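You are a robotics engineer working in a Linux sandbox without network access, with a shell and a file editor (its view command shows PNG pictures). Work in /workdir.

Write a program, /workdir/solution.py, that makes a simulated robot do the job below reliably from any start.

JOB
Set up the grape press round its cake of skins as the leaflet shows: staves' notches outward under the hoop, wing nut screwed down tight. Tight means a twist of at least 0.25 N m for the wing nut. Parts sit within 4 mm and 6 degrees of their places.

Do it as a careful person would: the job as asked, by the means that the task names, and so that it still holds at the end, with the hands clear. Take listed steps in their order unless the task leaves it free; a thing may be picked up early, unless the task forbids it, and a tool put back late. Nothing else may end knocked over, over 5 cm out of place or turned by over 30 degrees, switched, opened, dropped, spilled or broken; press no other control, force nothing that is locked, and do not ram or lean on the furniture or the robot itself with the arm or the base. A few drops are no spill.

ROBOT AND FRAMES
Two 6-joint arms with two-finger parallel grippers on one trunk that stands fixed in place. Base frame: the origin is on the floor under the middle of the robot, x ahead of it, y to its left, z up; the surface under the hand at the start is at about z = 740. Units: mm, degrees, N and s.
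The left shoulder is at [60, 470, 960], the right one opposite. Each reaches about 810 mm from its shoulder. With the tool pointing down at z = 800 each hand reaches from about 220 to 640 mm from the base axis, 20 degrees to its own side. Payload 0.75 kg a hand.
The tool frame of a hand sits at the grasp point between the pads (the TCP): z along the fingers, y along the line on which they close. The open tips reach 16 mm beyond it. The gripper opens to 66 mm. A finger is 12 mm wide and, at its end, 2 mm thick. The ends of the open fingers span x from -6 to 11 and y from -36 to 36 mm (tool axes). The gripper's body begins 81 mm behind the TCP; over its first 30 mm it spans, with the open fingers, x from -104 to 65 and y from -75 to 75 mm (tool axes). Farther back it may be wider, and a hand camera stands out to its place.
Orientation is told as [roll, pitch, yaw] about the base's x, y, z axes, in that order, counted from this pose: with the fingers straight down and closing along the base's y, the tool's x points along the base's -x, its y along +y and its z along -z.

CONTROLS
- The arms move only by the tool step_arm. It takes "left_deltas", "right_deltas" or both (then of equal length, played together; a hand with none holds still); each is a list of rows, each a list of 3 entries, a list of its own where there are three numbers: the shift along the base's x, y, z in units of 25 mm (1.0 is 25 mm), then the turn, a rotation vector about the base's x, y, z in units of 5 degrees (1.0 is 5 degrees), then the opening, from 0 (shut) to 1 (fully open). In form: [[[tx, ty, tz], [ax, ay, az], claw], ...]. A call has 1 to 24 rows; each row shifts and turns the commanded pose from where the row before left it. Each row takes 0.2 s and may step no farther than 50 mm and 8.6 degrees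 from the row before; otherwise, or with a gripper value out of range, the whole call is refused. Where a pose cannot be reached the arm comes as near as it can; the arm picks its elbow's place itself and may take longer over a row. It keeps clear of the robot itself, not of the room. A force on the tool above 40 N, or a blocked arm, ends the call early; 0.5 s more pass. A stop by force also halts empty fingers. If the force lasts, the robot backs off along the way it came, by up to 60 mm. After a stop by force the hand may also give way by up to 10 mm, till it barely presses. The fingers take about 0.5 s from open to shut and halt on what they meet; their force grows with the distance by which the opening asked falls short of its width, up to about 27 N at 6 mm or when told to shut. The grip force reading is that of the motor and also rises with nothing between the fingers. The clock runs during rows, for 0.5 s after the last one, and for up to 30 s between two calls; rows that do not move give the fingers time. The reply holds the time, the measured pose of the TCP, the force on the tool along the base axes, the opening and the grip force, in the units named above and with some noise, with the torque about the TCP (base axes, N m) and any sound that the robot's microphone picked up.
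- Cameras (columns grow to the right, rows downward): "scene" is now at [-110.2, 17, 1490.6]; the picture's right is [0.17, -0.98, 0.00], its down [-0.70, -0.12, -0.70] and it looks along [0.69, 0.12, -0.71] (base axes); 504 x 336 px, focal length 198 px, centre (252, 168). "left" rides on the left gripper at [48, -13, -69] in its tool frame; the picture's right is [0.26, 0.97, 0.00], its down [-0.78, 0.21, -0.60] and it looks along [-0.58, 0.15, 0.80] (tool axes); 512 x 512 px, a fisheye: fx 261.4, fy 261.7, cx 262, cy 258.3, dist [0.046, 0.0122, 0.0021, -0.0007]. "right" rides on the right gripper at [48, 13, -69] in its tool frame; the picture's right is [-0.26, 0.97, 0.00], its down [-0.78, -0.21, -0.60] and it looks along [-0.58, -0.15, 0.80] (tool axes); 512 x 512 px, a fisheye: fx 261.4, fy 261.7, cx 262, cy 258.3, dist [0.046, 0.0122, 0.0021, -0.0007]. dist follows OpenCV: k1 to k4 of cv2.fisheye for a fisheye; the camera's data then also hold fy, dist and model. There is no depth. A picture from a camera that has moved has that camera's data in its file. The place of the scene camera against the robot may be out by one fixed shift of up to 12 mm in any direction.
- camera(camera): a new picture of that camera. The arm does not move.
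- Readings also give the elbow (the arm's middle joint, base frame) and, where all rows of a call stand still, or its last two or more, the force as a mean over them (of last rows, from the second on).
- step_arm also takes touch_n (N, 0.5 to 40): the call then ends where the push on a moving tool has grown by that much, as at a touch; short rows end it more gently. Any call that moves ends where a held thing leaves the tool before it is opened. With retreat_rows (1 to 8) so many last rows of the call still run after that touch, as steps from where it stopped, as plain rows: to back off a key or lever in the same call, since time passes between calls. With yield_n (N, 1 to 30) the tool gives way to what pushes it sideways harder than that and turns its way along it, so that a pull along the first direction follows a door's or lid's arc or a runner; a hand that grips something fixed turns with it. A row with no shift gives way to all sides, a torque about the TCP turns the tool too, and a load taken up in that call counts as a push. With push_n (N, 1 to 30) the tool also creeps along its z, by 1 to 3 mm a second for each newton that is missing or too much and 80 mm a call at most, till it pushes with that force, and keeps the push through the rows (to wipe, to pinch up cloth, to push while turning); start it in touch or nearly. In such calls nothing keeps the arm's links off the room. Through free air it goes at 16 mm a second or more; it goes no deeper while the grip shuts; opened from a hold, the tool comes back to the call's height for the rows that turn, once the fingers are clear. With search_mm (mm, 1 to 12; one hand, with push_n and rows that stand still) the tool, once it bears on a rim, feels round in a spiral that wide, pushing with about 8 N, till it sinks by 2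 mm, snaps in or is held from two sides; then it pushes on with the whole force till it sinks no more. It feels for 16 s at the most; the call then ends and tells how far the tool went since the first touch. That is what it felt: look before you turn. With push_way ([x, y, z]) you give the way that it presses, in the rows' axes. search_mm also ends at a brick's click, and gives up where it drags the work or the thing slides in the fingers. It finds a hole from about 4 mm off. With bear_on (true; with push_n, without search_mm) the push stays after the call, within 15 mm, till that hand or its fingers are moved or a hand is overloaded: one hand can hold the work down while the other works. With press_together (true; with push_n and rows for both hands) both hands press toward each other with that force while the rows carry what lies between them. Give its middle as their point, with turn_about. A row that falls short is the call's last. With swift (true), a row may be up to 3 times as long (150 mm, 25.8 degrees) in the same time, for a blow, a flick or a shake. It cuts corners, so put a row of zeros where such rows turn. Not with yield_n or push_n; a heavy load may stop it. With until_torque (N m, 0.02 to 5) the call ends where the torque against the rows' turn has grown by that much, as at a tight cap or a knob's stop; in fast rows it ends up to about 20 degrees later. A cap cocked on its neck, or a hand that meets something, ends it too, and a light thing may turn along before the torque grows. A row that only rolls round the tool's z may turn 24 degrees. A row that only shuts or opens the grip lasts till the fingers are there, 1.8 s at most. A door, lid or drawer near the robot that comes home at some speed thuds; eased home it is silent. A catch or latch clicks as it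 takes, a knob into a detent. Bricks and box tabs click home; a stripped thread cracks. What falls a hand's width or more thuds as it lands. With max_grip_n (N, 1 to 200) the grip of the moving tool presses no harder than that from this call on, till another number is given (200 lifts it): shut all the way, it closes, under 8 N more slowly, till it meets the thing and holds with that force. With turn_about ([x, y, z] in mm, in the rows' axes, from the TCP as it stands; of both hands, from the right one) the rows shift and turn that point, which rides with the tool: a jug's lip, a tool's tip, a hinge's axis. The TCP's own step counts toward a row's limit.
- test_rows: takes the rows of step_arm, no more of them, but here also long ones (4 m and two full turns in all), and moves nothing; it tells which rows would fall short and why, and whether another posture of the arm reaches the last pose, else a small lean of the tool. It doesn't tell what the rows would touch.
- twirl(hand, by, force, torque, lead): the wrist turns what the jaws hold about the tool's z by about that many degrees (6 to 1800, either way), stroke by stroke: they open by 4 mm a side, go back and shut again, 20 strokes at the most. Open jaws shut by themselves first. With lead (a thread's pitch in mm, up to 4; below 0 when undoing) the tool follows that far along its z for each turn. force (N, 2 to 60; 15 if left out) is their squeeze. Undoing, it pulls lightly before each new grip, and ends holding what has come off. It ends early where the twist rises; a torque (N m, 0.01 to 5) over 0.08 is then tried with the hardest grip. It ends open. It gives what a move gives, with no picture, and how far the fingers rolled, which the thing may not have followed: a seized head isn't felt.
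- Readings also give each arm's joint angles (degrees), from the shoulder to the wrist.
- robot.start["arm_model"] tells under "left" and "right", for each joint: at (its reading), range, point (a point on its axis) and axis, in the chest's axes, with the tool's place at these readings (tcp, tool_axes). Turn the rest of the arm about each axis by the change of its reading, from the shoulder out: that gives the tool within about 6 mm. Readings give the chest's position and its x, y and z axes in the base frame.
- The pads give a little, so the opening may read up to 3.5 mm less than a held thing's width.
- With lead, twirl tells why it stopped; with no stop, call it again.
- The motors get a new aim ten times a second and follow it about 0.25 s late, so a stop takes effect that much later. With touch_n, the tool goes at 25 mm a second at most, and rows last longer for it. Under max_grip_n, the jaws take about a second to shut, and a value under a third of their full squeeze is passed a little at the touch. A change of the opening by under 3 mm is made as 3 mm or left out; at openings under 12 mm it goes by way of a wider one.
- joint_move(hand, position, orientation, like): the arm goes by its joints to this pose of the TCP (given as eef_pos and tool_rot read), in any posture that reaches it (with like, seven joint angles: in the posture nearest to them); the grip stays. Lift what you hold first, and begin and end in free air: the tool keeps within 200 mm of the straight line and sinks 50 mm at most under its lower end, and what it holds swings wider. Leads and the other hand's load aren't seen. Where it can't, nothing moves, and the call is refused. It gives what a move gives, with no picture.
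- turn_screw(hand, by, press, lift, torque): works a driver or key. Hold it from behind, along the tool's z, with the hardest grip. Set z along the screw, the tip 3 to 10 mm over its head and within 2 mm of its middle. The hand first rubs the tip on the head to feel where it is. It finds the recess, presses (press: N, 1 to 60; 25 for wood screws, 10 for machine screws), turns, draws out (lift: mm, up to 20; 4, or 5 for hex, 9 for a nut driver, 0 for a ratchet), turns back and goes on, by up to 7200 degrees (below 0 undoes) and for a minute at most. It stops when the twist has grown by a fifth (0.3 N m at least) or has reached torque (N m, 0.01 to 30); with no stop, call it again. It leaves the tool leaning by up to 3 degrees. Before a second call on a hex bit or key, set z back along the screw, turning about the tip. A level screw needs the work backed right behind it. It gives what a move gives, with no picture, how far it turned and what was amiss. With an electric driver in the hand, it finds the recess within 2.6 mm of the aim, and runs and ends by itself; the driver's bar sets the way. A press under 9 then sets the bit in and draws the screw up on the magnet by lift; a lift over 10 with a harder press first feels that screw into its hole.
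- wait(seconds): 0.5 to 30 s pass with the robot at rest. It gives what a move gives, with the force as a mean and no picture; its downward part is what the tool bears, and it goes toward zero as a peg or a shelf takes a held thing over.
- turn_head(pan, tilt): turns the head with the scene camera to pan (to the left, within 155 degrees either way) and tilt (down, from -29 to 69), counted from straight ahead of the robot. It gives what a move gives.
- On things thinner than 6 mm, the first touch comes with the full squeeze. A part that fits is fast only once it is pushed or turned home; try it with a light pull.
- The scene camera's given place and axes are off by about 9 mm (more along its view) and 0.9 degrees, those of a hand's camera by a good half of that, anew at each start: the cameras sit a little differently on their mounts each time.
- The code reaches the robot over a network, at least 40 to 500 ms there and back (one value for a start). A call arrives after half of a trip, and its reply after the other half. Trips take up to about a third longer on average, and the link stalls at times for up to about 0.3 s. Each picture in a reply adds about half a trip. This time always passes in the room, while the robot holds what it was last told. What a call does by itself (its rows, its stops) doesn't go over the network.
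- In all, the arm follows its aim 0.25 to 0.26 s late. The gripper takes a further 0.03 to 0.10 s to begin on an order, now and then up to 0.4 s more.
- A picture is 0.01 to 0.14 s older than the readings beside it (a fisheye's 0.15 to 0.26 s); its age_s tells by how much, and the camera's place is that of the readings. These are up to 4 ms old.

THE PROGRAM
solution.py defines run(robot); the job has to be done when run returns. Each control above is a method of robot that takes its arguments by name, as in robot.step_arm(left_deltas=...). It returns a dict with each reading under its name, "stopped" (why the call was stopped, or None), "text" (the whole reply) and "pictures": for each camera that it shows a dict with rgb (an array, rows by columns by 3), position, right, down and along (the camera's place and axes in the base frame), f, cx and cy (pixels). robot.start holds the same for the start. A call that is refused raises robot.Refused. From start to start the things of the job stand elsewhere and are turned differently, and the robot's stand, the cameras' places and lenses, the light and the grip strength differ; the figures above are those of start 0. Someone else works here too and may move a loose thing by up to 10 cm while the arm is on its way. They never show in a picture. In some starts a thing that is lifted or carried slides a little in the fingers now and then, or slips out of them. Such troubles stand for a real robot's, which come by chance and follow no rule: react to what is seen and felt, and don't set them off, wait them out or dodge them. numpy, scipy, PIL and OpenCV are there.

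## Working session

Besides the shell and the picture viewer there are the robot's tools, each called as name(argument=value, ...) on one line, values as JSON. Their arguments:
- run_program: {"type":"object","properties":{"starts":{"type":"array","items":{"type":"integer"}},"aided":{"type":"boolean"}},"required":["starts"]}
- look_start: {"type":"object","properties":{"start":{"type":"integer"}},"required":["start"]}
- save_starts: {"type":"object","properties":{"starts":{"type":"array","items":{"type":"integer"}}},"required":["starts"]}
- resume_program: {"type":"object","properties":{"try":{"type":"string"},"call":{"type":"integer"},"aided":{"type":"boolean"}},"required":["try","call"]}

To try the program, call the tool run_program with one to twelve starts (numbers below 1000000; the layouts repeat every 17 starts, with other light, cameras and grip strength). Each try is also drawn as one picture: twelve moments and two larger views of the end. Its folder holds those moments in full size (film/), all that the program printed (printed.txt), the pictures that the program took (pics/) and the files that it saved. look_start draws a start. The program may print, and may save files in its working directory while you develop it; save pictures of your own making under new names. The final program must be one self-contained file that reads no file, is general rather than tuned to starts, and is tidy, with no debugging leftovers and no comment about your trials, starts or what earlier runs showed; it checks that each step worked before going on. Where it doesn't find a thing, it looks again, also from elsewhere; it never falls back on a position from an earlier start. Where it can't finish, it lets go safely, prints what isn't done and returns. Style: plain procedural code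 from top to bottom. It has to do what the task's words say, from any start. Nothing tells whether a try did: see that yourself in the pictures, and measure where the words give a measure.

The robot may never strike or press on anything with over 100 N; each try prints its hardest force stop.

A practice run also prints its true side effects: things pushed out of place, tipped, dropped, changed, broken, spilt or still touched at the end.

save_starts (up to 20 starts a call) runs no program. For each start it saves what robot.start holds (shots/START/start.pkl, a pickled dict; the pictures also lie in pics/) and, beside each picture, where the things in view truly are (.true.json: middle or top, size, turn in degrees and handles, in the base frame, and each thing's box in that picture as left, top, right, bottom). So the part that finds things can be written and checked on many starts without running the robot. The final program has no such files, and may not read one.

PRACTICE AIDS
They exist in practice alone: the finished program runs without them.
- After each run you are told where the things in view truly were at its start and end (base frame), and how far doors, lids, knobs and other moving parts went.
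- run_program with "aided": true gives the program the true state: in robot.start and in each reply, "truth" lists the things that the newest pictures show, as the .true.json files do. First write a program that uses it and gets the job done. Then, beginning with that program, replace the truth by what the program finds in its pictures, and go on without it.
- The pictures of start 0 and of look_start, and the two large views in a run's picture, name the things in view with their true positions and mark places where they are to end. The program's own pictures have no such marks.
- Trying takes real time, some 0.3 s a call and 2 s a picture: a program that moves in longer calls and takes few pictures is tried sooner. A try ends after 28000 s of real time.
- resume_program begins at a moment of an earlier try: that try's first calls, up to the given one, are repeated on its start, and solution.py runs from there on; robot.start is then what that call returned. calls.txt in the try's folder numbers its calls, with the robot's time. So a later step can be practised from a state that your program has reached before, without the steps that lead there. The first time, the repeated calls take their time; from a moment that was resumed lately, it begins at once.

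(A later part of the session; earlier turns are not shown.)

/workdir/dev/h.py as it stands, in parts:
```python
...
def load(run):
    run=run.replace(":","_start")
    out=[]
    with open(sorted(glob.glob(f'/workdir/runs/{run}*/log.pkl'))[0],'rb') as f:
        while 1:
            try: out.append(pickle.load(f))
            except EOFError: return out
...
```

View /workdir/tmp/a.png

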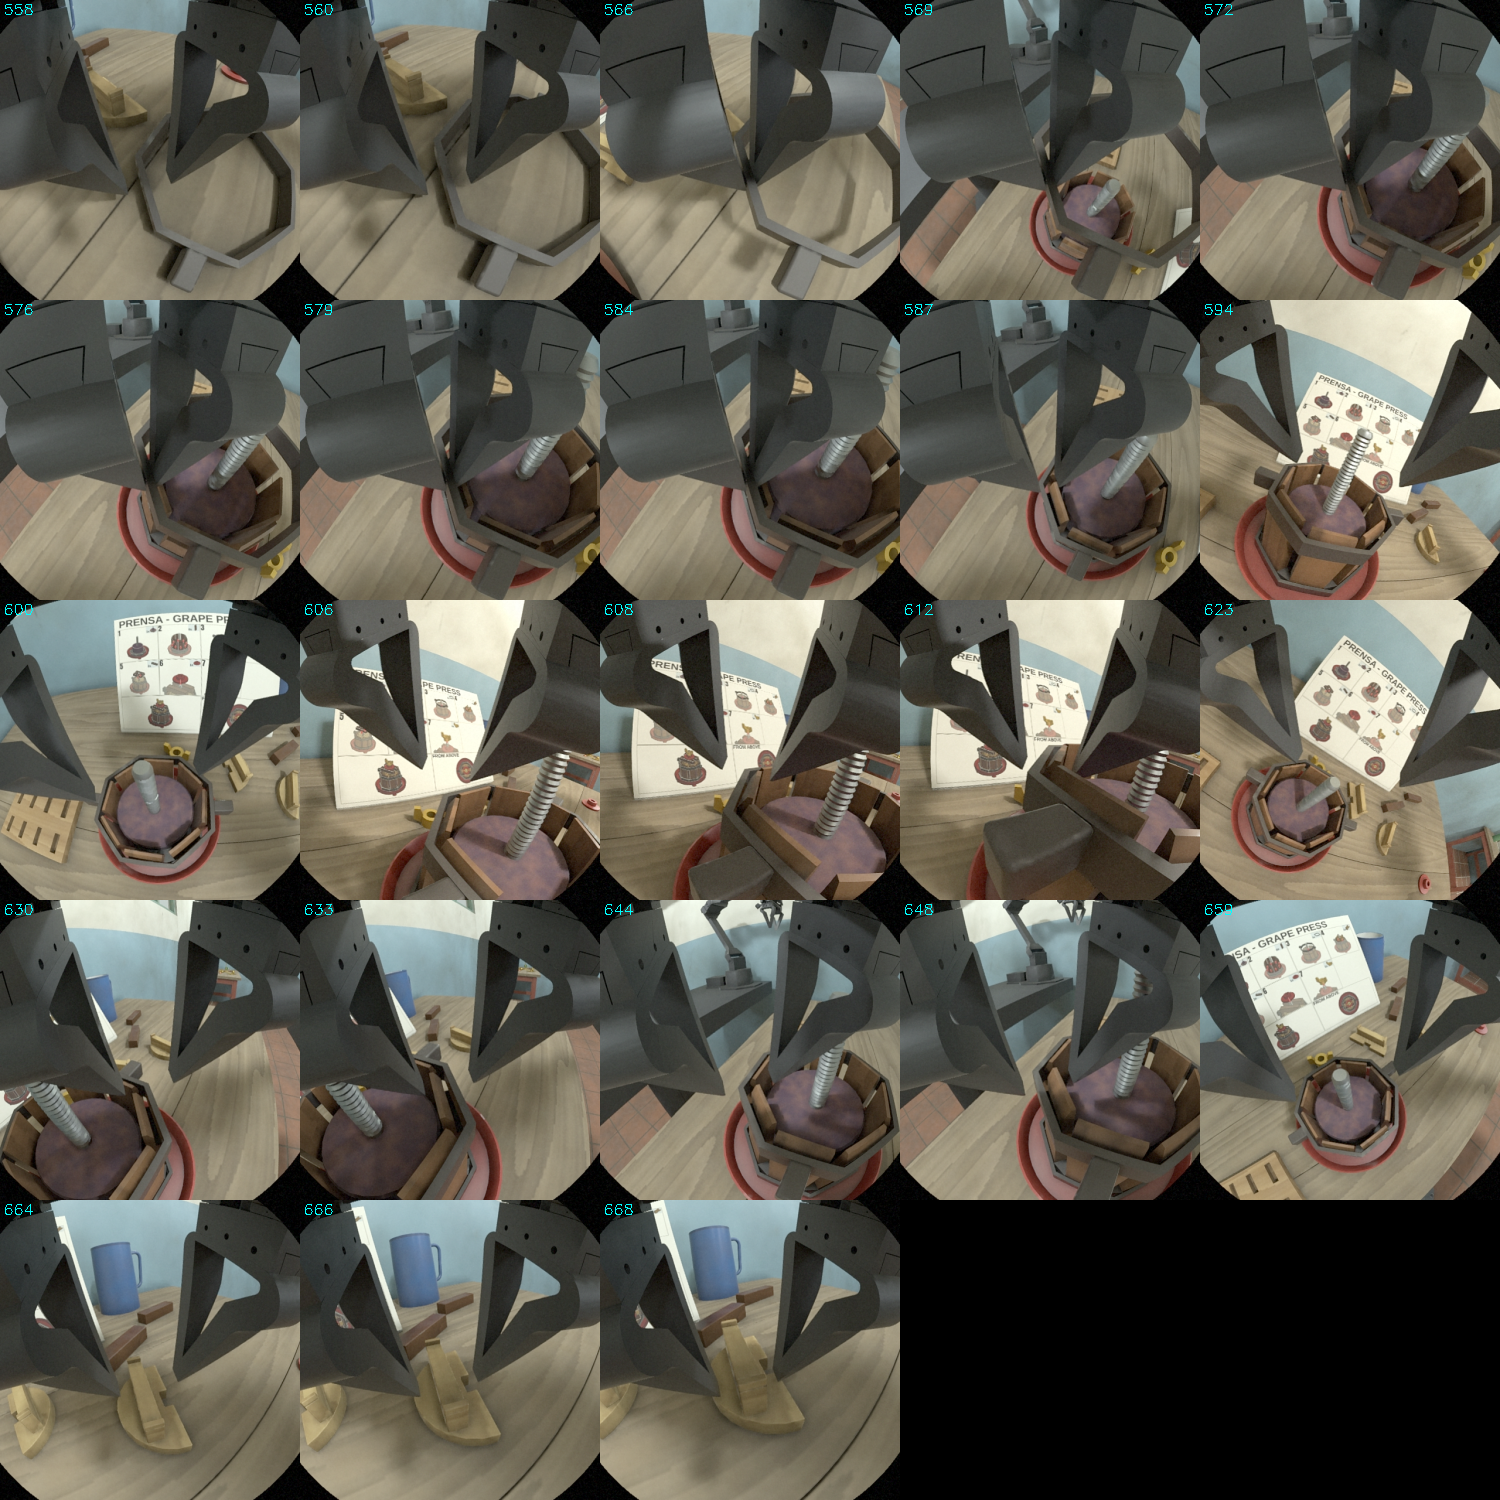

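```bash
cd /workdir; python3 - <<'EOF'
import os
d='runs/055_start142'
pics=sorted({int(f.split('_')[0]) for f in os.listdir(d+'/pics') if f.endswith('png')});calls=[l.split() for l in open(d+'/calls.txt')]
cams=[c for c in calls if c[-1]=='camera'];pics=pics[len(pics)-len(cams):]
print(len(pics),len(cams))
m={p:c for p,c in zip(pics,cams)}
for p in (594,600,606,608,612,623,630,633,644,648,659): print(p,m[p])
a,b=int(m[623][0]),int(m[659][0])
print(' | '.join(' '.join(c) for c in calls[a-1:b]))
EOF
python3 - <<'EOF'
import json
for n in (630,633,644,648):
    j=json.load(open(f'/workdir/runs/055_start142/pics/{n}_right.json'));print(n,{k:v for k,v in j.items() if k in('position','along','age_s')})
EOF
grep -h "ASTRIDE\|astride" runs/0[45]*/out.txt | cut -c1-200 | tail -40
```

```text
337 337
594 ['546', '1229.7', 's', 'camera']
600 ['552', '1247.9', 's', 'camera']
606 ['558', '1265.9', 's', 'camera']
608 ['560', '1268.0', 's', 'camera']
612 ['564', '1272.2', 's', 'camera']
623 ['575', '1289.8', 's', 'camera']
630 ['581', '1307.2', 's', 'camera']
633 ['584', '1310.3', 's', 'camera']
644 ['595', '1331.5', 's', 'camera']
648 ['599', '1335.7', 's', 'camera']
659 ['610', '1356.7', 's', 'camera']
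575 1289.8 s camera | 576 1296.3 s step_arm | 577 1298.2 s step_arm | 578 1299.7 s step_arm | 579 1305.5 s step_arm | 580 1307.0 s step_arm | 581 1307.2 s camera | 582 1309.0 s step_arm | 583 1310.1 s step_arm | 584 1310.3 s camera | 585 1312.1 s step_arm | 586 1313.2 s step_arm | 587 1314.3 s step_arm | 588 1315.4 s step_arm | 589 1316.5 s step_arm | 590 1317.8 s step_arm | 591 1319.9 s step_arm | 592 1321.4 s step_arm | 593 1327.2 s step_arm | 594 1331.3 s step_arm | 595 1331.5 s camera | 596 1333.3 s step_arm | 597 1334.4 s step_arm | 598 1335.5 s step_arm | 599 1335.7 s camera | 600 1337.4 s step_arm | 601 1338.5 s step_arm | 602 1339.7 s step_arm | 603 1340.8 s step_arm | 604 1341.9 s step_arm | 605 1343.2 s step_arm | 606 1345.3 s step_arm | 607 1351.2 s step_arm | 608 1354.1 s step_arm | 609 1356.5 s step_arm | 610 1356.7 s camera
630 {'position': [391.0, -65.7, 957.4], 'along': [0.4724, -0.7061, -0.5275], 'age_s': 0.187}
633 {'position': [391.4, -65.5, 934.4], 'along': [0.4771, -0.7045, -0.5253], 'age_s': 0.182}
644 {'position': [469.1, -186.3, 958.3], 'along': [-0.4625, 0.6775, -0.5719], 'age_s': 0.173}
648 {'position': [468.6, -182.1, 935.8], 'along': [-0.466, 0.676, -0.571], 'age_s': 0.164}
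[721 1448s]   astride right 2.6 [42.  0. 17.] [-0.1 -0.9  0.6  0.1 -0.1 -0.2] [ 0.2 -0.6  1.9]
[463 1089s]   astride left 1.6 [ 0.  0. 93.] [-0.1 -0.3  0.2 -0.   0.1 -0. ] [ 2.3 -3.2 -1.7]
[485 1134s]   astride right 4.5 [  0. -14.  93.] [ 0.  -0.1 -0.4  0.1 -0.1  0.1] [ 4.   6.2 -1.7]
[657 1485s]   astride right 3.0 [32.  0. 17.] [-0.2 -0.3 -0.5  0.3 -0.2  0.1] [ 4.8  6.6 -0.6]
[505 1051s]   astride right 1.7 [ 0.  0. 93.] [ 0.3 -0.   0.5  0.  -0.1  0.1] [0.3 0.3 1.7]
[678 1329s]   astride right 3.9 [-42.   0.  17.] [-0.3 -0.2 -0.1 -0.1 -0.1 -0.1] [1.2 0.  1.2]
[479 1064s]   astride left 1.6 [ 0.  0. 93.] [-1.1  0.8  0.1 -0.2 -0.1 -0.1] [ 2.9 -4.2 -1.8]
[689 1771s]   astride right 1.6 [ 0.  0. 93.] [-0.5  1.6 -1.3 -0.   0.1  0.1] [ 1.3  1.4 -1.6]
[406 815s]   astride right 1.6 [ 0.  0. 93.] [ 0.3  0.4  0.5 -0.1  0.1  0.2] [ 3.2  4.5 -2. ]
[554 1044s]   astride right 2.0 [22.  0. 17.] [-0.3 -0.1  0.2 -0.1 -0.2  0.1] [ 0.3 -0.2  0.9]
[391 840s]   astride left 3.9 [ 0.  0. 93.] [-1.9 -0.1 -1.9 -0.  -0.2 -0.2] [ 5.7 -7.5 -0.9]
[409 873s]   astride right 1.6 [ 0.  0. 93.] [ 0.1 -0.2 -0.2 -0.3  0.  -0. ] [0.2 0.9 0.7]
[397 818s]   astride right 1.7 [ 0.  0. 93.] [-0.3  0.5  0.4 -0.  -0.1 -0.2] [0.1 1.  2. ]
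[578 1136s]   astride right 2.5 [42.  0. 17.] [0.5 0.4 0.  0.3 0.1 0.2] [0.5 0.4 0.8]
[477 970s]   astride right 1.7 [ 0.  0. 93.] [ 0.5  0.7 -0.1 -0.1 -0.2  0. ] [-4.2 -3.4 -0.1]
[494 993s]   astride right 1.7 [ 0.  0. 93.] [ 0.4  0.2  0.  -0.2 -0.1 -0.2] [0.9 0.5 2. ]
[416 797s]   astride left 1.6 [ 0.  0. 93.] [-0.3  0.5  0.1 -0.2  0.1  0.1] [ 1.  -0.6  1.3]
[529 1220s]   astride right 1.6 [ 0.  0. 93.] [ 0.1 -0.4  0.3  0.1  0.1  0. ] [ 1.9  2.4 -2.2]
[549 1252s]   astride right 1.6 [ 0.  0. 93.] [ 0.4  0.4  0.3  0.  -0.1 -0.2] [-1.  -0.1  0.6]
[732 1581s]   astride right 2.8 [-42.   0.  17.] [-0.2 -0.5 -1.5  0.   0.  -0.1] [ 2.3  2.  -1.4]
[461 966s]   astride right 1.6 [ 0.  0. 93.] [-0.1  0.5  0.1 -0.1  0.2 -0.3] [ 5.9  3.3 -0.7]
[488 1009s]   astride right 1.6 [ 0.  0. 93.] [-0.2 -0.2  0.1  0.2 -0.   0. ] [-3.7 -4.6  0.1]
[636 1254s]   astride right 2.0 [-42.   0.  17.] [-0.3 -0.   0.5 -0.1  0.4 -0.1] [-4.9 -3.  -0.9]
[551 1300s]   astride left 1.6 [ 0.  0. 93.] [-0.4  0.3 -0.3 -0.2 -0.   0.1] [ 1.7 -1.6  2.4]
[452 1096s]   astride right 1.9 [ 0.  0. 93.] [ 0.1  0.5  0.3  0.  -0.1 -0.1] [1.  0.4 1.5]
[643 1451s]   astride right 2.9 [42.  0. 17.] [-0.6  0.5  0.4 -0.1 -0.   0. ] [-5.1 -2.8  1.2]
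[671 1514s]   astride right 1.5 [-22.   0.  17.] [ 0.1  0.   0.3  0.1  0.1 -0. ] [-5.  -3.4  0.2]
[504 1046s]   astride left 1.8 [ 0.  0. 93.] [-0.4 -0.2  0.1 -0.  -0.1  0.1] [-4.8  3.8 -0.3]
[530 1078s]   astride left 3.6 [ 0. 14. 93.] [-2.8  4.2  3.3 -0.6  0.1 -0.3] [-2.6  4.3 19.1]
[558 1136s]   astride right 3.2 [ 0.  0. 93.] [-19.1 -15.6 -15.4   1.1  -2.4   1.7] [-1.3 -0.8  0.7]
[587 1188s]   astride left 3.8 [ 0.  0. 93.] [-13.2   2.9  -9.1  -1.3  -0.5   1.2] [-17.9  -1.7  34.5]
[605 1215s]   astride left 2.9 [ 0.  0. 93.] [ -9.3  -1.2 -28.8  -1.3  -0.9   0.4] [-3.6  3.   6.7]
[624 1243s]   astride left 3.9 [ 0.  0. 93.] [-11.    3.5 -29.   -2.4  -0.9   0.6] [0.2 0.4 6.7]
[372 858s]   astride right 1.6 [ 0.  0. 93.] [-0.5  0.4  0.1  0.  -0.1 -0.2] [-4.5 -2.7  0.6]
[553 1182s]   astride right 3.9 [32.  0. 17.] [-0.4  1.1  0.7 -0.1  0.1  0.1] [0.2 0.2 1.3]
[411 914s]   astride right 1.6 [ 0.  0. 93.] [-0.1  0.7 -0.3  0.1  0.1  0.1] [-1.1 -0.5  1.8]
[633 1286s]   astride right 3.0 [-42.   0.  17.] [ 0.4  0.2  0.4 -0.1 -0.  -0.1] [1.  0.4 2. ]
[365 801s]   astride right 1.6 [ 0.  0. 93.] [-0.1  0.1  0.5  0.  -0.   0.2] [-4.6 -2.9 -0.1]
[526 1075s]   astride left 1.7 [11.6  0.  93. ] [-0.1  0.3 -0.2  0.2 -0.1 -0. ] [ 4.2 -4.  -1.6]
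[554 1137s]   astride left 1.6 [ 0.  0. 93.] [ 0.1  0.7  0.  -0.1 -0.2 -0.2] [-2.7  3.6  1. ]
```

```bash
cd /workdir; cmp solution.py tmp/final_b.py && echo same; wc -l solution.py; ls; ls src dev; diff -r src tmp/src_055 && echo srcsame
```

```text
same
2785 solution.py
dev
pics
runs
shots
solution.py
src
start0
tmp
dev:
__pycache__
an.py
ask.py
bl.py
blk.py
bt.py
build.py
bundle.py
by.py
cal.py
cal0.py
camfit.py
chk.py
dim.pkl
drop.py
e3.py
e35.py
e36.py
e37.py
e38.py
e39.py
e4.py
e40.py
e41.py
e42.py
e43.py
e44.py
e45.py
e46.py
e47.py
e48.py
e49.py
e5.py
e50.py
e51.py
e52.py
e53.py
e54.py
e55.py
e6.py
e7.py
ed.py
en.py
en2.py
en3.py
en4.py
en5.py
ent.py
ev.py
fing.pkl
fing.py
fit.py
fr.py
fr0.py
fr1.py
ft.py
ft2.py
ft3.py
full.py
g0.py
h.py
hb.py
hbr.sh
hd.py
hs.py
hv.py
j0.py
j1.py
jl.py
k0.py
lf.py
lg.py
lib.py
lost.py
m0.py
mkck.py
mock.py
mont.py
mv.py
mv2.py
nu.py
pl.py
pn.py
ps.py
ps2.py
pv.py
r125.py
rec.py
res.json
res.py
rt1.py
rt2.py
sh.py
shapes.py
show.py
show2.py
sl.py
sm.py
st.py
st2.py
sv.py
t1.py
t2.py
t3.py
t4.py
t5.py
t6.py
t7.py
t8.py
t9.py
t_survey.py
ti.py
tn.py
tp.py
tr.py
tumble.py
v1.py
v2.py
v3.py
v4.py
vis.py
w85.py
x1.py
x2.py
x3.py
x4.py
x5.py

src:
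a_poses.py
b_shapes.py
c_filter.py
d_vision.py
e_motion.py
f_clear.py
g_plan.py
h_look.py
i_handle.py
j_fit.py
k_nut.py
z_run.py
srcsame
```

```bash
cd /workdir; cat src/j_fit*; cat src/z_run*
```

```text
# ------------------------------------------------------------------ fitting the parts

def cornered(seat, end, tilt, out, along, height):
    """A stave over its slot, tilted so that the outer corner at one end of its foot is lowest."""
    corner = pose((6, 19 * end, 0))
    lean = spin(x=-6 * end * tilt, y=4 * tilt)
    return seat @ pose((out, along * end, height)) @ corner @ lean @ inv(corner)


def stave_entries(arm, seat):
    """The ways of tilting a stave that the hand has room for, the best first."""
    way = (where(world.base) @ seat)[:3, 3] - arm.shoulder
    ahead = 1 if way @ (where(world.base) @ seat)[:3, 1] > 0 else -1
    points, scene, entries = hand_points(arm.width), scene_without(), []
    for end, tilt in ((ahead, 1), (ahead, 0.6), (-ahead, 1), (-ahead, 0.6)):
        tools = np.array([tool_for(arm, cornered(seat, end, tilt, *place))
                          for place in ((-2, -6, 22), (4, -6, 10), (1, 1, 9))])
        if np.isfinite(strain(arm, tools)).all() and clearance(points, tools, scene).min() > 1:
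            entries.append((end, tilt))
    return (entries * 2 + [(ahead, 0)] * 2)[:2]


def insert_stave(arm, seat):
    """Dips a corner of the foot into the slot, slides it to the slot's corner and rights it."""
    if not carry(arm, seat):
        return False
    for end, tilt in stave_entries(arm, seat):
        def at(share, *place):
            return cornered(seat, end, share * tilt, *place)

        if not align(arm, at(1, -2, -6, 22) if tilt else raised(seat, 20), 1.8 if tilt else 0.6):
            return False
        if tilt:
            feed(arm, [at(1, -2, -6, 12), at(1, 4, -6, 11), at(1, -3, -6, 10.5), at(1, 4, -6, 9.5),
                       at(1, 0, -5, 9.5)])
            f1=error_from(arm,at(1,0,0,0))[:3]#DEV
            feed(arm, [at(1, 1, 2.5, 9)])
            f2=error_from(arm,at(1,0,0,0))[:3]#DEV
        feed(arm, [at(0, 0, 1.5 * (tilt > 0), 7.5)])
        f3=error_from(arm,seat)[:3],force(arm)#DEV
        for height in (1, -4):
            if 3 < error_from(arm, seat)[2] < height + 13:
                feed(arm, [raised(seat, height)])
                f3+=(error_from(arm,seat)[2].round(1),)#DEV
        felt = error_from(arm, seat)[2]
        see_held(arm, 0.8)
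        error = error_from(arm, seat)
        say('  entry',end,tilt,*((f1,f2) if tilt else ()),*f3,'felt',felt.round(1),error[:3])#DEV
        if felt < 4.5 and error[2] < 8 and norm(error[:2]) < 6 and arm.width > EMPTY:
            return True
        glide(arm, raised(where(arm), 26 - felt), 3)
        if not see_held(arm, 0.8):
            return False
    return False


def lower_part(arm, seat):
    """Lines a part up over the mouth of its seat, eases it in, and lowers it all the way."""
    sort = arm.held.kind
    entry = moved(seat, -sort.inward * outward(seat))
    heights = np.linspace(-1, sort.mouth - 7, 1 + int(sort.mouth / 15))[::-1]
    if not carry(arm, seat):
        return False
    for _ in range(4):
        if not align(arm, raised(entry, sort.mouth + 6), sort.slack):
            return False
        say('  aligned',error_from(arm,seat),force(arm),gap(arm.held.frame@arm.grip.tool))#DEV
        for step, height in enumerate(heights):
            place = raised(seat if step else entry, height)
            if step:
                press_down(arm, place)
            else:
                feed(arm, [place])
            pre=error_from(arm,seat)[:3]#DEV
            if not see_held(arm, 0.8):
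                return False
            error = error_from(arm, seat)
            say('  lower',round(height),pre,error,force(arm))#DEV
            if error[2] > height + (6 if step else 4):
                break
        else:
            if norm(error[:2]) < 3 and norm(error[3:]) < 4:
                return True
        feed(arm, [raised(entry, sort.mouth + 6)], 3)
    return False


def lower_hoop(arm, seat):
    """Sinks the hoop round the staves until only the side in the fingers is still at their tops."""
    if not carry(arm, seat):
        return False
    for _ in range(4):
        if not align(arm, raised(seat, HOOP.mouth + 7), HOOP.slack):
            return False
        say('  aligned',error_from(arm,seat),force(arm),gap(arm.held.frame@arm.grip.tool))#DEV
        tips = apply(inv(arm.held.frame), FINGER_POINTS)
        side = spin(z=45 * round(heading(apply(inv(arm.held.frame), PAD)) / 45))[:3, 0]
        level = raised(seat, HOOP.mouth - max(tips[:, 2].min(), 0) + 2)
        sunk = level @ pose(62 * side, 6 * np.cross(side, UP)) @ pose(-62.4 * side)
        feed(arm, [level, sunk])
        if not see_held(arm, 0.8):
            return False
        say('  fed',error_from(arm,sunk))#DEV
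        if error_from(arm, sunk)[2] < 4.5 and not align(arm, sunk, 1.0):
            return False
        error = error_from(arm, sunk)
        say('  sunk',tips[:,2].min().round(1),side,error,force(arm),gap(arm.held.frame@arm.grip.tool))#DEV
        if error[2] < 4.5 and norm(error[:2]) < 3.5:
            return True
        feed(arm, [raised(seat, HOOP.mouth + 7)], 3)
    return False


def start_nut(arm, seat):
    """Sets the nut squarely on the spindle and presses it until its thread has taken."""
    if not carry(arm, seat):
        return False
    for _ in range(4):
        if not align(arm, raised(seat, NUT.mouth + 6), NUT.slack):
            return False
        say('  aligned',error_from(arm,seat),force(arm),gap(arm.held.frame@arm.grip.tool))#DEV
        press_down(arm, raised(seat, -2))
        if not see_held(arm, 0.8):
            return False
        error = error_from(arm, seat)
        say('  pressed',error,force(arm),gap(arm.held.frame@arm.grip.tool))#DEV
        if error[2] < 2 and norm(error[:2]) < 2.5:
            return True
        feed(arm, [raised(seat, NUT.mouth + 6)], 3)
    return False


def offset_of(part):
    """How far the middle of a part on the press is shifted and turned from its seat."""
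    middle = pose(part.kind.middle)
    return gap(inv(part.seat @ middle) @ part.frame @ middle)


def is_seated(part, seat, arm=None):
    """Looks whether a part lies in its seat; if no view shows it there, it counts as loose."""
    sort, found = part.kind, where(world.base) @ seat
    part.seat, middle = seat, pose(sort.middle)
    for attempt in range(3):
        put(part, where(world.base) @ seat, world.base, [1, 1, 0.5, 1, 1, 1.5])
        pic = take_picture(arm) if arm and not attempt else look_at_thing(part)
        if pic and find_press(pic) and track(pic, part, [doubt_of(part, [3, 3, 5, 4, 4, 5])] * 2):
            error, found = offset_of(part), where(part)
            say('  seated?',error,truth_of(part))#DEV
            across = error[:2] / [2.5 if sort is BLOCK else 1, 1]
            if norm(across) < 3.4 and abs(error[2]) < 3 and norm(error[3:]) < 5:
                level = nudge(error * [1, 1, 0, 0, 0, 1] * (sort is not STAVE))
                put(part, where(world.base) @ seat @ middle @ level @ inv(middle), world.base,
                    [0.6, 0.6, 0.2, 0.4, 0.4, 0.8])
                return True
        say('  not seen in seat')#DEV
    put(part, found, None, [2, 2, 2, 2, 2, 2])
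    call_in_doubt(part)
    return False


def survey(parts, spread, sites, arms):
    """Measures parts on the press that may have moved by this spread; gives those not seen."""
    doubt, unseen = np.diag(np.square(spread)), parts
    for part in parts:
        world.cov[part.at, part.at] += doubt
    points = np.vstack([apply(where(part), sites) for part in parts])
    for arm in arms:
        pic = look_at(points, None, [arm])
        seen = [part.at for part in parts if pic and track(pic, part, [1.5 * doubt])]
        unseen = [part for part in unseen if part.at not in seen]
    return unseen


def lean_of(stave):
    """How far the top of a seated stave leans inward."""
    return -apply(inv(stave.seat) @ stave.frame, (0, 0, 102))[0]


def survey_staves(arms):
    unseen = survey(seated(STAVE), [0.2, 0.2, 0, 0.5, 1.2, 0.3], [(-4, 0, 102)], arms)
    say('  leans',len(unseen),np.array([lean_of(t) for t in sorted(seated(STAVE),key=lambda t:heading(t.seat[:3,3]))]),true_leans())#DEV
    return unseen


def straddle(place, choices, play):
    """Takes a hand's open jaws round something at this place of the press, and gives that arm."""
    costs = grip_costs(where(world.base) @ place, choices, scene_without(), play)
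    side, index = cheapest(costs + setback_costs(choices) + [grip.cost for grip in choices])
    arm, grip = world.arms[side], choices[index]

    def goal(height):
        return raised(where(world.base) @ place, height) @ grip.tool

    def comes_down(height):
        if not find_press(take_picture(arm)):
            return False
        settle(arm, goal(height), 0.8, PAD)
        return not arm.borne and norm(apply(goal(height), PAD) - apply(where(arm), PAD)) < 3

    if costs.min() == np.inf or not clear_the_way(arm):
        return None
    set_opening(arm, grip.width + play)
    if travel(arm, goal(HOVER)):
        if all(comes_down(height) for height in (20, 0, 0)):
            say('  astride',arm.side,round(costs.min(),1),apply(grip.tool,PAD),gap(inv(goal(0))@where(arm)),force(arm))#DEV
            return arm
        say('  NOT ASTRIDE',arm.side,apply(grip.tool,PAD),gap(inv(goal(0))@where(arm)),force(arm))#DEV
        withdraw(arm, grip.width + play)
    world.setbacks.append((side, grip))
    return None


def withdraw(arm, opening):
    set_opening(arm, opening)
    unsettle_press()
    rise(arm, HOVER)


def pinch(stave):
    """Pinches a leaning stave to the hoop: if merely pushed, it would drag the hoop along."""
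    choices = LUG_PINCHES if abs(outward(stave.seat) @ HOOP_SEAT[:3, 0]) > 0.9 else PINCHES
    arm = straddle(stave.seat, choices, 18) or straddle(stave.seat, choices, 18)
    if arm:
        set_opening(arm, choices[0].width)
        withdraw(arm, choices[0].width + 18)
        stave.frame = stave.seat
    return arm


def straighten_staves():
    """The hoop holds staves as it found them: rights those that would stop the boards.

    Tells whether any had to be touched.
    """
    survey_staves(world.arms)
    for done in range(6):
        leaning = [stave for stave in seated(STAVE) if lean_of(stave) > 1.6]
        arm = next(filter(None, map(pinch, sorted(leaning, key=lean_of, reverse=True))), None)
        if not arm:
            return bool(done or leaning)
        survey_staves([arm])
    return True


def misfit(block):
    """How far a block is off its place, with a turn of three degrees counting as two mm."""
    off = offset_of(block)
    return max(np.hypot(off[0], off[1] / 1.5), abs(off[5]) / 1.5)


def survey_blocks():
    """Measures the blocks from both sides, and gives the one that is farther off its place."""
    ends = [(x, y, 23.6) for x in (-49, -30, 30, 49) for y in (-10, 10)]
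    survey(seated(BLOCK), [2.5, 1, 0.1, 0.2, 0.2, 1.5], ends, world.arms)
    say('  blocks',*[offset_of(b)[[0,1,5]] for b in seated(BLOCK)],*[w for w in true_press().split() if 'block' in w])#DEV
    return max(seated(BLOCK), key=misfit)


def slide_home(block):
    """Grips a block where it lies on the cleats, and slides it squarely into its place."""
    place = block.frame
    arm = straddle(place, SLIDES, 14) or straddle(place, SLIDES, 14)
    if arm:
        set_opening(arm, 0)
        press = where(world.base)
        goal = press @ block.seat @ inv(press @ place) @ where(arm)
        middle = apply(inv(where(arm)) @ press @ place, BLOCK.middle)
        settle(arm, goal, 0.6, middle, (1, 1, 0.3), firm=True)
        say('  slid',arm.width,gap(inv(goal)@where(arm)),force(arm))#DEV
        withdraw(arm, SLIDES[0].width + 14)
        put(block, where(world.base) @ block.seat, world.base, [1.5, 1.5, 0.3, 0.4, 0.4, 2])
    return arm


def centre_blocks(slack):
    """Little guides the blocks: slides them until they lie even and square."""
    for _ in range(5):
        block = survey_blocks()
        if misfit(block) < slack or not slide_home(block):
            break


def seat_for(arm, seats):
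    """The seat that the held part can best be brought to in its present grip."""
    costs = seat_costs(arm.held.kind, seats, [held_grip(arm)])[:, world.arms.index(arm), 0]
    return seats[costs.argmin()] if costs.min() < np.inf else None


def try_afresh(sort, dead_ends):
    """When there is no way on: looks closer, pushes a part free, or finds all the parts anew."""
    if dead_ends > 1 and any(push_free(thing) for thing in loose_parts(sort)):
        return
    for thing in loose_parts(sort):
        call_in_doubt(thing)
    for thing in loose_parts() if dead_ends in (3, 6) else ():
        forget(thing)


def fill(sort, seats):
    """Gets a part of this kind into one of these seats, and tells whether it lies there."""
    fit = {STAVE.name: insert_stave, HOOP.name: lower_hoop, NUT.name: start_nut}.get(
        sort.name, lower_part)
    plan, tries, dead_ends, world.setbacks = None, 0, 0, []
    for _ in range(28):
        for arm in world.arms:
            check_grip(arm)
        if plan is None or plan.arm.held is None:
            if norm((where(world.base) - world.site)[:2, 3]) > 20:
                make_room()
            complete_stock(sort)
            plan, tries = plan_move(sort, seats), 0
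            say(sort.name,*((plan.arm.side,plan.grip.width,'lean',np.degrees(np.arccos(-plan.grip.tool[2,2])).round(),'way',plan.way.swing,plan.way.tip,plan.way.play,'cost',round(plan.cost,1),'stop' if plan.spot is not None else '',middle_of(plan.thing)) if plan else ('NO PLAN',[middle_of(t) for t in things_of(sort) if t.parent is None])))#DEV
            if plan is None:
                dead_ends += 1
                if dead_ends == 9:
                    return False
                try_afresh(sort, dead_ends)
            elif plan.thing.failures > 1 and push_free(plan.thing):
                plan.thing.failures = 0
            elif not pick(plan):
                plan.thing.failures += 1
            continue
        arm, tries = plan.arm, tries + 1
        direct = plan.spot is None and tries < 3 and is_secure(arm)
        seat = seat_for(arm, seats) if direct else None
        if seat is None:
            plan.thing.failures += plan.spot is None
            stop = stopover_for(arm, seats)
            if stop is None:
                return False
            set_down(arm, stop.spot)
        elif not fit(arm, seat):
            if arm.width > EMPTY:
                world.setbacks.append((world.arms.index(arm), plan.grip))
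        elif is_seated(let_go(arm, 6 if sort is HOOP else 12), seat, arm):
            world.setbacks = []
            return True
    return False


# ------------------------------------------------------------------ the job

def begin(robot):
    world.robot, world.cov, world.things = robot, np.zeros((0, 0)), []
    world.edge_votes, world.table_edge = 0, TABLE_AREA[0]
    world.bad_spots, world.setbacks = [], []
    world.unseen, world.searched = np.ones(len(CELLS), bool), False
    world.at_work, world.clues, world.lost_at = False, {}, CELLS.mean(0)
    world.dice = np.random.default_rng(0)
    world.arms = [new_arm(side, robot.start) for side in ("left", "right")]
    take_readings(robot.start)
    world.base = new_thing(BASE, pose((450, 0, TABLE)), None, [150, 150, 0.3, 0.1, 0.1, 20])
    world.things.append(world.base)


def free_far_parts(site):
    """Brings nearer the parts that the press would bar once it is built."""
    for _ in range(5):
        complete_stock()
        plan = next(filter(None, (plan_to_free(part, site) for part in loose_parts())), None)
        if plan is None:
            break
        say('free',plan.thing.kind.name,middle_of(plan.thing))#DEV
        pick(plan)
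        put_away(plan.arm)


def make_room():
    """Sees to it that the arms reach all parts and slots, if need be by drawing the press near."""
    site = plan_site()
    for _ in range(4):
        free_far_parts(site)
        left = (inv(where(world.base)) @ site)[:3, 3] * [1, 1, 0]
        if norm(left) < 6:
            break
        say('draw',left,true_press())#DEV
        shove(world.base, 86 * left / norm(left) + 31 * UP, left / norm(left), norm(left))
        look_at_thing(world.base)
    world.site = where(world.base)
    return True


def fit_staves():
    """Fills the slots, the farthest first, and looks whether all the staves still stand."""
    for _ in range(3):
        for seat in sorted(empty_slots(), key=lambda seat: -(where(world.base) @ seat)[0, 3]):
            if not fill(STAVE, [seat]):
                return False
        if all([is_seated(stave, stave.seat) for stave in survey_staves(world.arms)]):
            return True
    return False


def fit_hoop():
    for _ in range(3):
        if not fill(HOOP, all_turns(HOOP_SEAT, 180)):
            return False
        hoop = seated(HOOP)[0]
        if not straighten_staves() or is_seated(hoop, hoop.seat):
            return True
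    return False


def fit_boards():
    return all(fill(BOARD, [seat]) for seat in BOARD_SEATS)


def fit_blocks():
    if not all(fill(BLOCK, all_turns(seat, 180)) for seat in BLOCK_SEATS):
        return False
    centre_blocks(2.0)
    return True


def fit_plate():
    if not fill(PLATE, all_turns(PLATE_SEAT, 20)):
        return False
    centre_blocks(2.8)
    return True


def fit_nut():
    return fill(NUT, all_turns(NUT_SEAT, 20))


def tighten_nut():
    return screw_down(seated(NUT)[0])


def check_press():
    """Looks whether the blocks, which alone are free to shift, have kept their places."""
    return misfit(survey_blocks()) < 4


def run(robot):
    begin(robot)
    steps = [("finding the press", first_look), ("making room", make_room),
             ("the staves", fit_staves), ("the hoop", fit_hoop), ("the boards", fit_boards),
             ("the blocks", fit_blocks), ("the plate", fit_plate), ("starting the nut", fit_nut),
             ("tightening the nut", tighten_nut), ("keeping the blocks even", check_press)]
    try:
        while steps and steps[0][1]():
            steps.pop(0)
    except robot.Refused as refusal:
        print("The robot refused a move:", refusal)
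    for arm in world.arms:
        put_away(arm)
        park(arm)
    print("Not done: " + ", ".join(name for name, _ in steps) if steps else "The press is set up.")
```

```bash
cd /workdir; ls runs | tail -30; ls runs/055_start142 | head; sed -n 570,612p runs/055_start142/calls.txt | cut -c1-330; cat dev/r125.py; cat dev/full.py
```

```text
050_start112
051_start106
052_start117
052_start118
052_start119
052_start120
052_start121
052_start122
052_start123
052_start124
052_start125
052_start126
052_start127
052_start129
053_start125
054_start125
055_start128
055_start130
055_start131
055_start132
055_start133
055_start134
055_start135
055_start136
055_start138
055_start140
055_start142
055_start143
x007a
x007b
calls.txt
film
film.png
pics
printed.txt
solution.py
570 1279.9 s step_arm
571 1281.4 s step_arm
572 1283.5 s step_arm
573 1287.7 s step_arm
574 1289.6 s step_arm
575 1289.8 s camera
576 1296.3 s step_arm
577 1298.2 s step_arm
578 1299.7 s step_arm
579 1305.5 s step_arm
580 1307.0 s step_arm
581 1307.2 s camera
582 1309.0 s step_arm
583 1310.1 s step_arm
584 1310.3 s camera
585 1312.1 s step_arm
586 1313.2 s step_arm
587 1314.3 s step_arm
588 1315.4 s step_arm
589 1316.5 s step_arm
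590 1317.8 s step_arm
591 1319.9 s step_arm
592 1321.4 s step_arm
593 1327.2 s step_arm
594 1331.3 s step_arm
595 1331.5 s camera
596 1333.3 s step_arm
597 1334.4 s step_arm
598 1335.5 s step_arm
599 1335.7 s camera
600 1337.4 s step_arm
601 1338.5 s step_arm
602 1339.7 s step_arm
603 1340.8 s step_arm
604 1341.9 s step_arm
605 1343.2 s step_arm
606 1345.3 s step_arm
607 1351.2 s step_arm
608 1354.1 s step_arm
609 1356.5 s step_arm
610 1356.7 s camera
611 1359.6 s step_arm
612 1364.9 s step_arm
def true_loose(): return [(t['centre'],t['yaw'],t['tilt']) for t in world.robot.truth or [] if t['name'] in('oak stave','stave holder') and t['centre'][2]<800]
_shove=shove
def shove(thing,site,way,far):
    say('shove',middle_of(thing),site,where(thing)[:3,:3]@way,far,true_loose());ok=_shove(thing,site,way,far);say('  after',ok,middle_of(thing),true_loose());return ok
def run(robot):
    t0=time.time();so=sys.stdout;sys.stdout=open('out.txt','w')
    try:
        a=robot.camera(camera='left');b=robot.camera(camera='right');w=robot.wait(seconds=.5)
        R=Recorder(robot);R.prev=None;R.start={**w,'pictures':{'left':a['pictures']['left'],'right':b['pictures']['right']}}
        begin(R)
        for arm in world.arms: arm.adrift=True;set_opening(arm,OPEN)
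        for k in (0,1,2,3,5,6,7):
            t=new_thing(STAVE,STAVE_SEATS[k],world.base,[.6,.6,.2,.4,.4,.8]);t.seat=STAVE_SEATS[k];t.sightings=5;t.facing=100;world.things.append(t)
        rest=STAVE.rests[2];t=new_thing(STAVE,pose((466,19,TABLE),(0,0,-21))@moved(rest,-apply(rest,STAVE.middle)*[1,1,0]),None,[4,4,.3,.2,.2,4]);put(t,t.frame,None,[4,4,.3,.2,.2,4]);t.sightings=3
        _cs=globals()['complete_stock']
        def once(*a): globals()['complete_stock']=_cs;[forget(o) for o in loose_parts(STAVE)];world.things.append(t);_cs(*a)
        globals()['complete_stock']=once
        say('first',first_look());world.site=where(world.base);world.at_work=True;say(compare(R.truth or []))
        say('staves',fit_staves())
    except Exception: traceback.print_exc(file=sys.stdout)
    say(true_press());say('real',round(time.time()-t0));sys.stdout=so
    print(''.join(open('out.txt').readlines()[-3:])[-400:])
import traceback
_run,_fill,_pick,_set_down=run,fill,pick,set_down
def pick(plan):
    ok=_pick(plan);say('  pick',ok,plan.arm.width,gap(plan.arm.held.frame@plan.grip.tool) if plan.arm.held else '');return ok
def set_down(arm,spot):
    ok=_set_down(arm,spot);say('  set down',ok,spot[:2,3]);return ok
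def fill(sort,seats):
    save(sort.name.split()[-1]+str(sum(t.parent is world.base for t in things_of(sort))))
    ok=_fill(sort,seats)
    if not ok: say('FAILED',sort.name)
    return ok
def run(robot):
    robot=Recorder(robot);robot.prev=None;t0=time.time();so=sys.stdout;sys.stdout=open('out.txt','w')
    try: _run(robot)
    except Exception: traceback.print_exc(file=sys.stdout)
    say(true_press());say('real',round(time.time()-t0),'cpu',round(time.process_time()));sys.stdout=so
    print(''.join(open('out.txt').readlines()[-3:])[-500:])
```

```bash
cd /workdir; cat src/e_motion.py; grep -n "PINCHES" -B3 -A8 src/b_shapes.py src/g_plan.py src/f_clear.py src/i_handle.py | head -120
```

```text
# ------------------------------------------------------------------ moving

OPEN, BORNE = 66.0, 11.0
FRICTION = np.array([0.13, 1.0, 0.4, 0.15, 0.18, 0.15])
SAG = np.array([0, 1.5, 0, 0, 0, 0])
LAG_RANGE = np.array([[-0.6, -1.0, -0.8, -0.8, -0.8, -0.8], [0.6, 1.2, 1.4, 0.8, 0.8, 0.8]])
JITTER = np.array([0.1, 0.15, 0.22, 0.35, 0.25, 0.4])


def read_pose(reply, side):
    roll, pitch, yaw = reply[side + "_tool_rot"]
    return pose(reply[side + "_eef_pos"], (0, 0, yaw)) @ spin(y=pitch) @ spin(x=roll) @ spin(y=180)


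def take_readings(reply):
    for arm in world.arms:
        arm.read = joints_for(arm, read_pose(reply, arm.side))
        arm.width = reply[arm.side + "_grip_width"]
        arm.borne = reply[arm.side + "_contact_force"][2] > BORNE


def load_on(arm, q):
    """A factor for each joint's sag and friction: the shoulder's grows as the arm reaches out."""
    out = norm(wrist_of(arm, tool_at(arm, q))[:2])
    return np.array([1, max(out / 500 - 0.12, 0.15), 1, 1, 1, 1])


def trailing(arm, q):
    """How far the joints come to rest from their command, given the way they last moved."""
    return arm.lag + load_on(arm, q) * (SAG - arm.friction * arm.way)


def new_arm(side, start):
    """An arm at its start. Its lag is the part of the joints' trailing that has to be learned."""
    sign = -1 if side == "left" else 1
    tool, shot = read_pose(start, side), start["pictures"][side]
    lens = np.eye(4)
    lens[:3] = np.transpose([shot["right"], shot["down"], shot["along"], shot["position"]])
    arm = SimpleNamespace(
        side=side, shoulder=np.array([60, -470 * sign, 960.0]),
        signs=np.array([sign, 1, 1, sign, 1, sign]), offsets=np.zeros(6), play=np.zeros(6),
        at=new_unknowns(OFFSET_SPREAD), play_at=new_unknowns(PLAY_SPREAD), way=np.zeros(6),
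        command=pointing(tool[:3, 3] + 7 * UP, 0), opening=OPEN, white=None, held=None,
        adrift=False, knows_press=False)
    arm.read = arm.read_at_picture = joints_for(arm, tool)
    arm.lag = arm.read - joints_for(arm, arm.command) - load_on(arm, arm.read) * SAG
    arm.friction = FRICTION
    arm.lag_cov = np.array([np.diag([1, (friction / 8) ** 2]) for friction in FRICTION])
    arm.camera = new_thing(None, nudge(gap(inv(tool) @ lens)), arm, MOUNT_SPREAD)
    return arm


def row_to(arm, command):
    shift = command[:3, 3] - arm.command[:3, 3]
    turn = gap(command @ inv(arm.command))[3:]
    count = int(max(norm(shift) / 48, norm(turn) / 8.4)) + 1
    arm.command = command
    row = [(shift / count / 25).tolist(), (turn / count / 5).tolist(), arm.opening / OPEN]
    return [row] * count


def send(arm, rows, **options):
    """Plays rows on one arm and tells why they were stopped, if they were."""
    for first in range(0, len(rows), 24):
        reply = world.robot.step_arm(**{arm.side + "_deltas": rows[first:first + 24]}, **options)
        take_readings(reply)
        world.reply = reply
        if reply["stopped"] or arm.side + " hand out of reach" in reply["text"]:
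            arm.way, arm.adrift = np.zeros(6), True
            arm.command = tool_at(arm, arm.read - trailing(arm, arm.read))
            return reply["stopped"] or "out of reach"
    return None


def learn_lag(arm, command, shift):
    """Improves each joint's lag and friction from how far it trails its command.

    After a stop, or where no lag can explain it, the command was not what it was taken for.
    """
    surprise, load = arm.read - command - trailing(arm, arm.read), load_on(arm, arm.read)
    telling = (shift * arm.way > 0.15) | (surprise * arm.way < 0)
    telling |= np.abs(surprise) > 2 * arm.friction * load
    if arm.adrift or np.abs(surprise).max() > 1.8:
        arm.command = tool_at(arm, command + surprise * (telling | (norm(shift) > 3)))
        arm.adrift = norm(shift) <= 3
        return
    slope = np.c_[np.ones(6), -arm.way * load]
    spread = np.einsum("jab,jb->ja", arm.lag_cov, slope)
    gain = telling[:, None] * spread / ((slope * spread).sum(1) + JITTER ** 2)[:, None]
    lag, arm.friction = arm.lag + gain[:, 0] * surprise, arm.friction + gain[:, 1] * surprise
    arm.lag = np.clip(lag, *LAG_RANGE)
    arm.command = tool_at(arm, command + lag - arm.lag)
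    arm.lag_cov = arm.lag_cov - gain[:, :, None] * spread[:, None]


def note_load(arm):
    """A load taken up or let go changes how far the arm sags."""
    arm.lag_cov[:, 0, 0] += np.square([0, 0.25, 0.25, 0, 0.15, 0])


def follow(arm, path, free=True, **options):
    """Leads the arm through true joint angles, allowing for its joints' sag and friction."""
    before = last = arm.read
    command, rows = joints_for(arm, arm.command), []
    for q in path:
        aim = q - arm.offsets - arm.play
        moving = np.abs(aim - last) > 0.06
        arm.way = np.where(moving, np.sign(aim - last), arm.way)
        command = np.where(moving, aim - trailing(arm, aim), command)
        last = np.where(moving, aim, last)
        rows += row_to(arm, tool_at(arm, command))
    stopped = send(arm, rows + row_to(arm, arm.command), **options)
    shift = arm.read - before
    arm.lag_cov[:, 0, 0] += (0.012 * norm(shift)) ** 2 + (JITTER / 4) ** 2
    if free and not stopped:
        learn_lag(arm, command, shift)
    return stopped


def straight(arm, A, B, pace):
    """Joint angles along the straight way from A to B, a pace apart."""
    far = max(norm(B[:3, 3] - A[:3, 3]) / pace, norm(gap(inv(A) @ B)[3:]) / min(7, pace / 3))
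    return [joints_for(arm, between(A, B, share)) for share in np.linspace(0, 1, int(far) + 2)[1:]]


def glide(arm, goal, pace=12, **options):
    return follow(arm, straight(arm, where(arm), goal, pace), **options)


def settle(arm, goal, slack=1.0, point=(0, 0, 0), weights=(1, 1, 1), firm=False):
    """Goes to a pose near by, and corrects until the point of the tool is within the slack.

    Unless it is to be firm, the hand doesn't press on when it has come down on something.
    """
    for _ in range(5):
        here = where(arm)
        off = (apply(goal, point) - apply(here, point)) * weights
        if norm(off) < slack and norm(gap(inv(here) @ goal)[3:]) < max(0.7, slack / 2):
            return True
        if (arm.borne and off[2] < 0 and not firm) or glide(arm, goal):
            return False
    return False


def set_opening(arm, opening, **options):
    arm.opening = float(np.clip(opening, 0, OPEN))
    return send(arm, row_to(arm, arm.command) * 3, **options)
src/g_plan.py-31-    + grips([((-2.5, 0, 88), 0), ((-3, 0, 70), 0.5), ((3, 0, 70), 0.5)], 0, 38, 130, cost=1))
src/g_plan.py-32-STAVE.grips += [grip for x, azimuth, width in ((-3, 0, 38), (3, 0, 38), (0, 90, 12)) for grip in
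src/g_plan.py-33-                grips([((x, 0, 15), 5), ((x, 0, 45), 4)], azimuth, width, 120, step=20, fits=False)]
src/g_plan.py:34:PINCHES = grips([((0, y, 93), abs(y) / 10) for y in (-9, 0, 9)], 90, 12, 50)
src/g_plan.py:35:LUG_PINCHES = grips([((11.6, 0, 93), 0)], 90, 35, 50, step=5)
src/g_plan.py-36-HOOP.grips = [grip for side in (45, 90, 135) for grip in
src/g_plan.py-37-              grips([(apply(spin(z=side), (65, 0, 11)), 0)], side + 90, 4.8, 40, step=5)]
src/g_plan.py-38-BOARD.grips = grips([((26, y, 25), abs(y) / 30) for y in (-24, -12, 0, 12, 24)], 90, 14)
src/g_plan.py-39-BOARD.grips += side_grips([((9, -26, 6.5), 0), ((9, 26, 6.5), 0), ((43.5, 0, 6.5), 180)], 13)
src/g_plan.py-40-BLOCK.grips = grips([((x, 0, 17), (x / 30) ** 2) for x in (-32, -22, -12, 0, 12, 22, 32)], 0, 24)
src/g_plan.py-41-SLIDES = grips([((x, 0, 17), abs(x) / 30) for x in (-42, -32, -22, 22, 32, 42)], 0, 24, 50)
src/g_plan.py-42-# A low lens sees a block end on, and loses its far end in the gloss.
src/g_plan.py-43-for each in BLOCK.grips + SLIDES:
```

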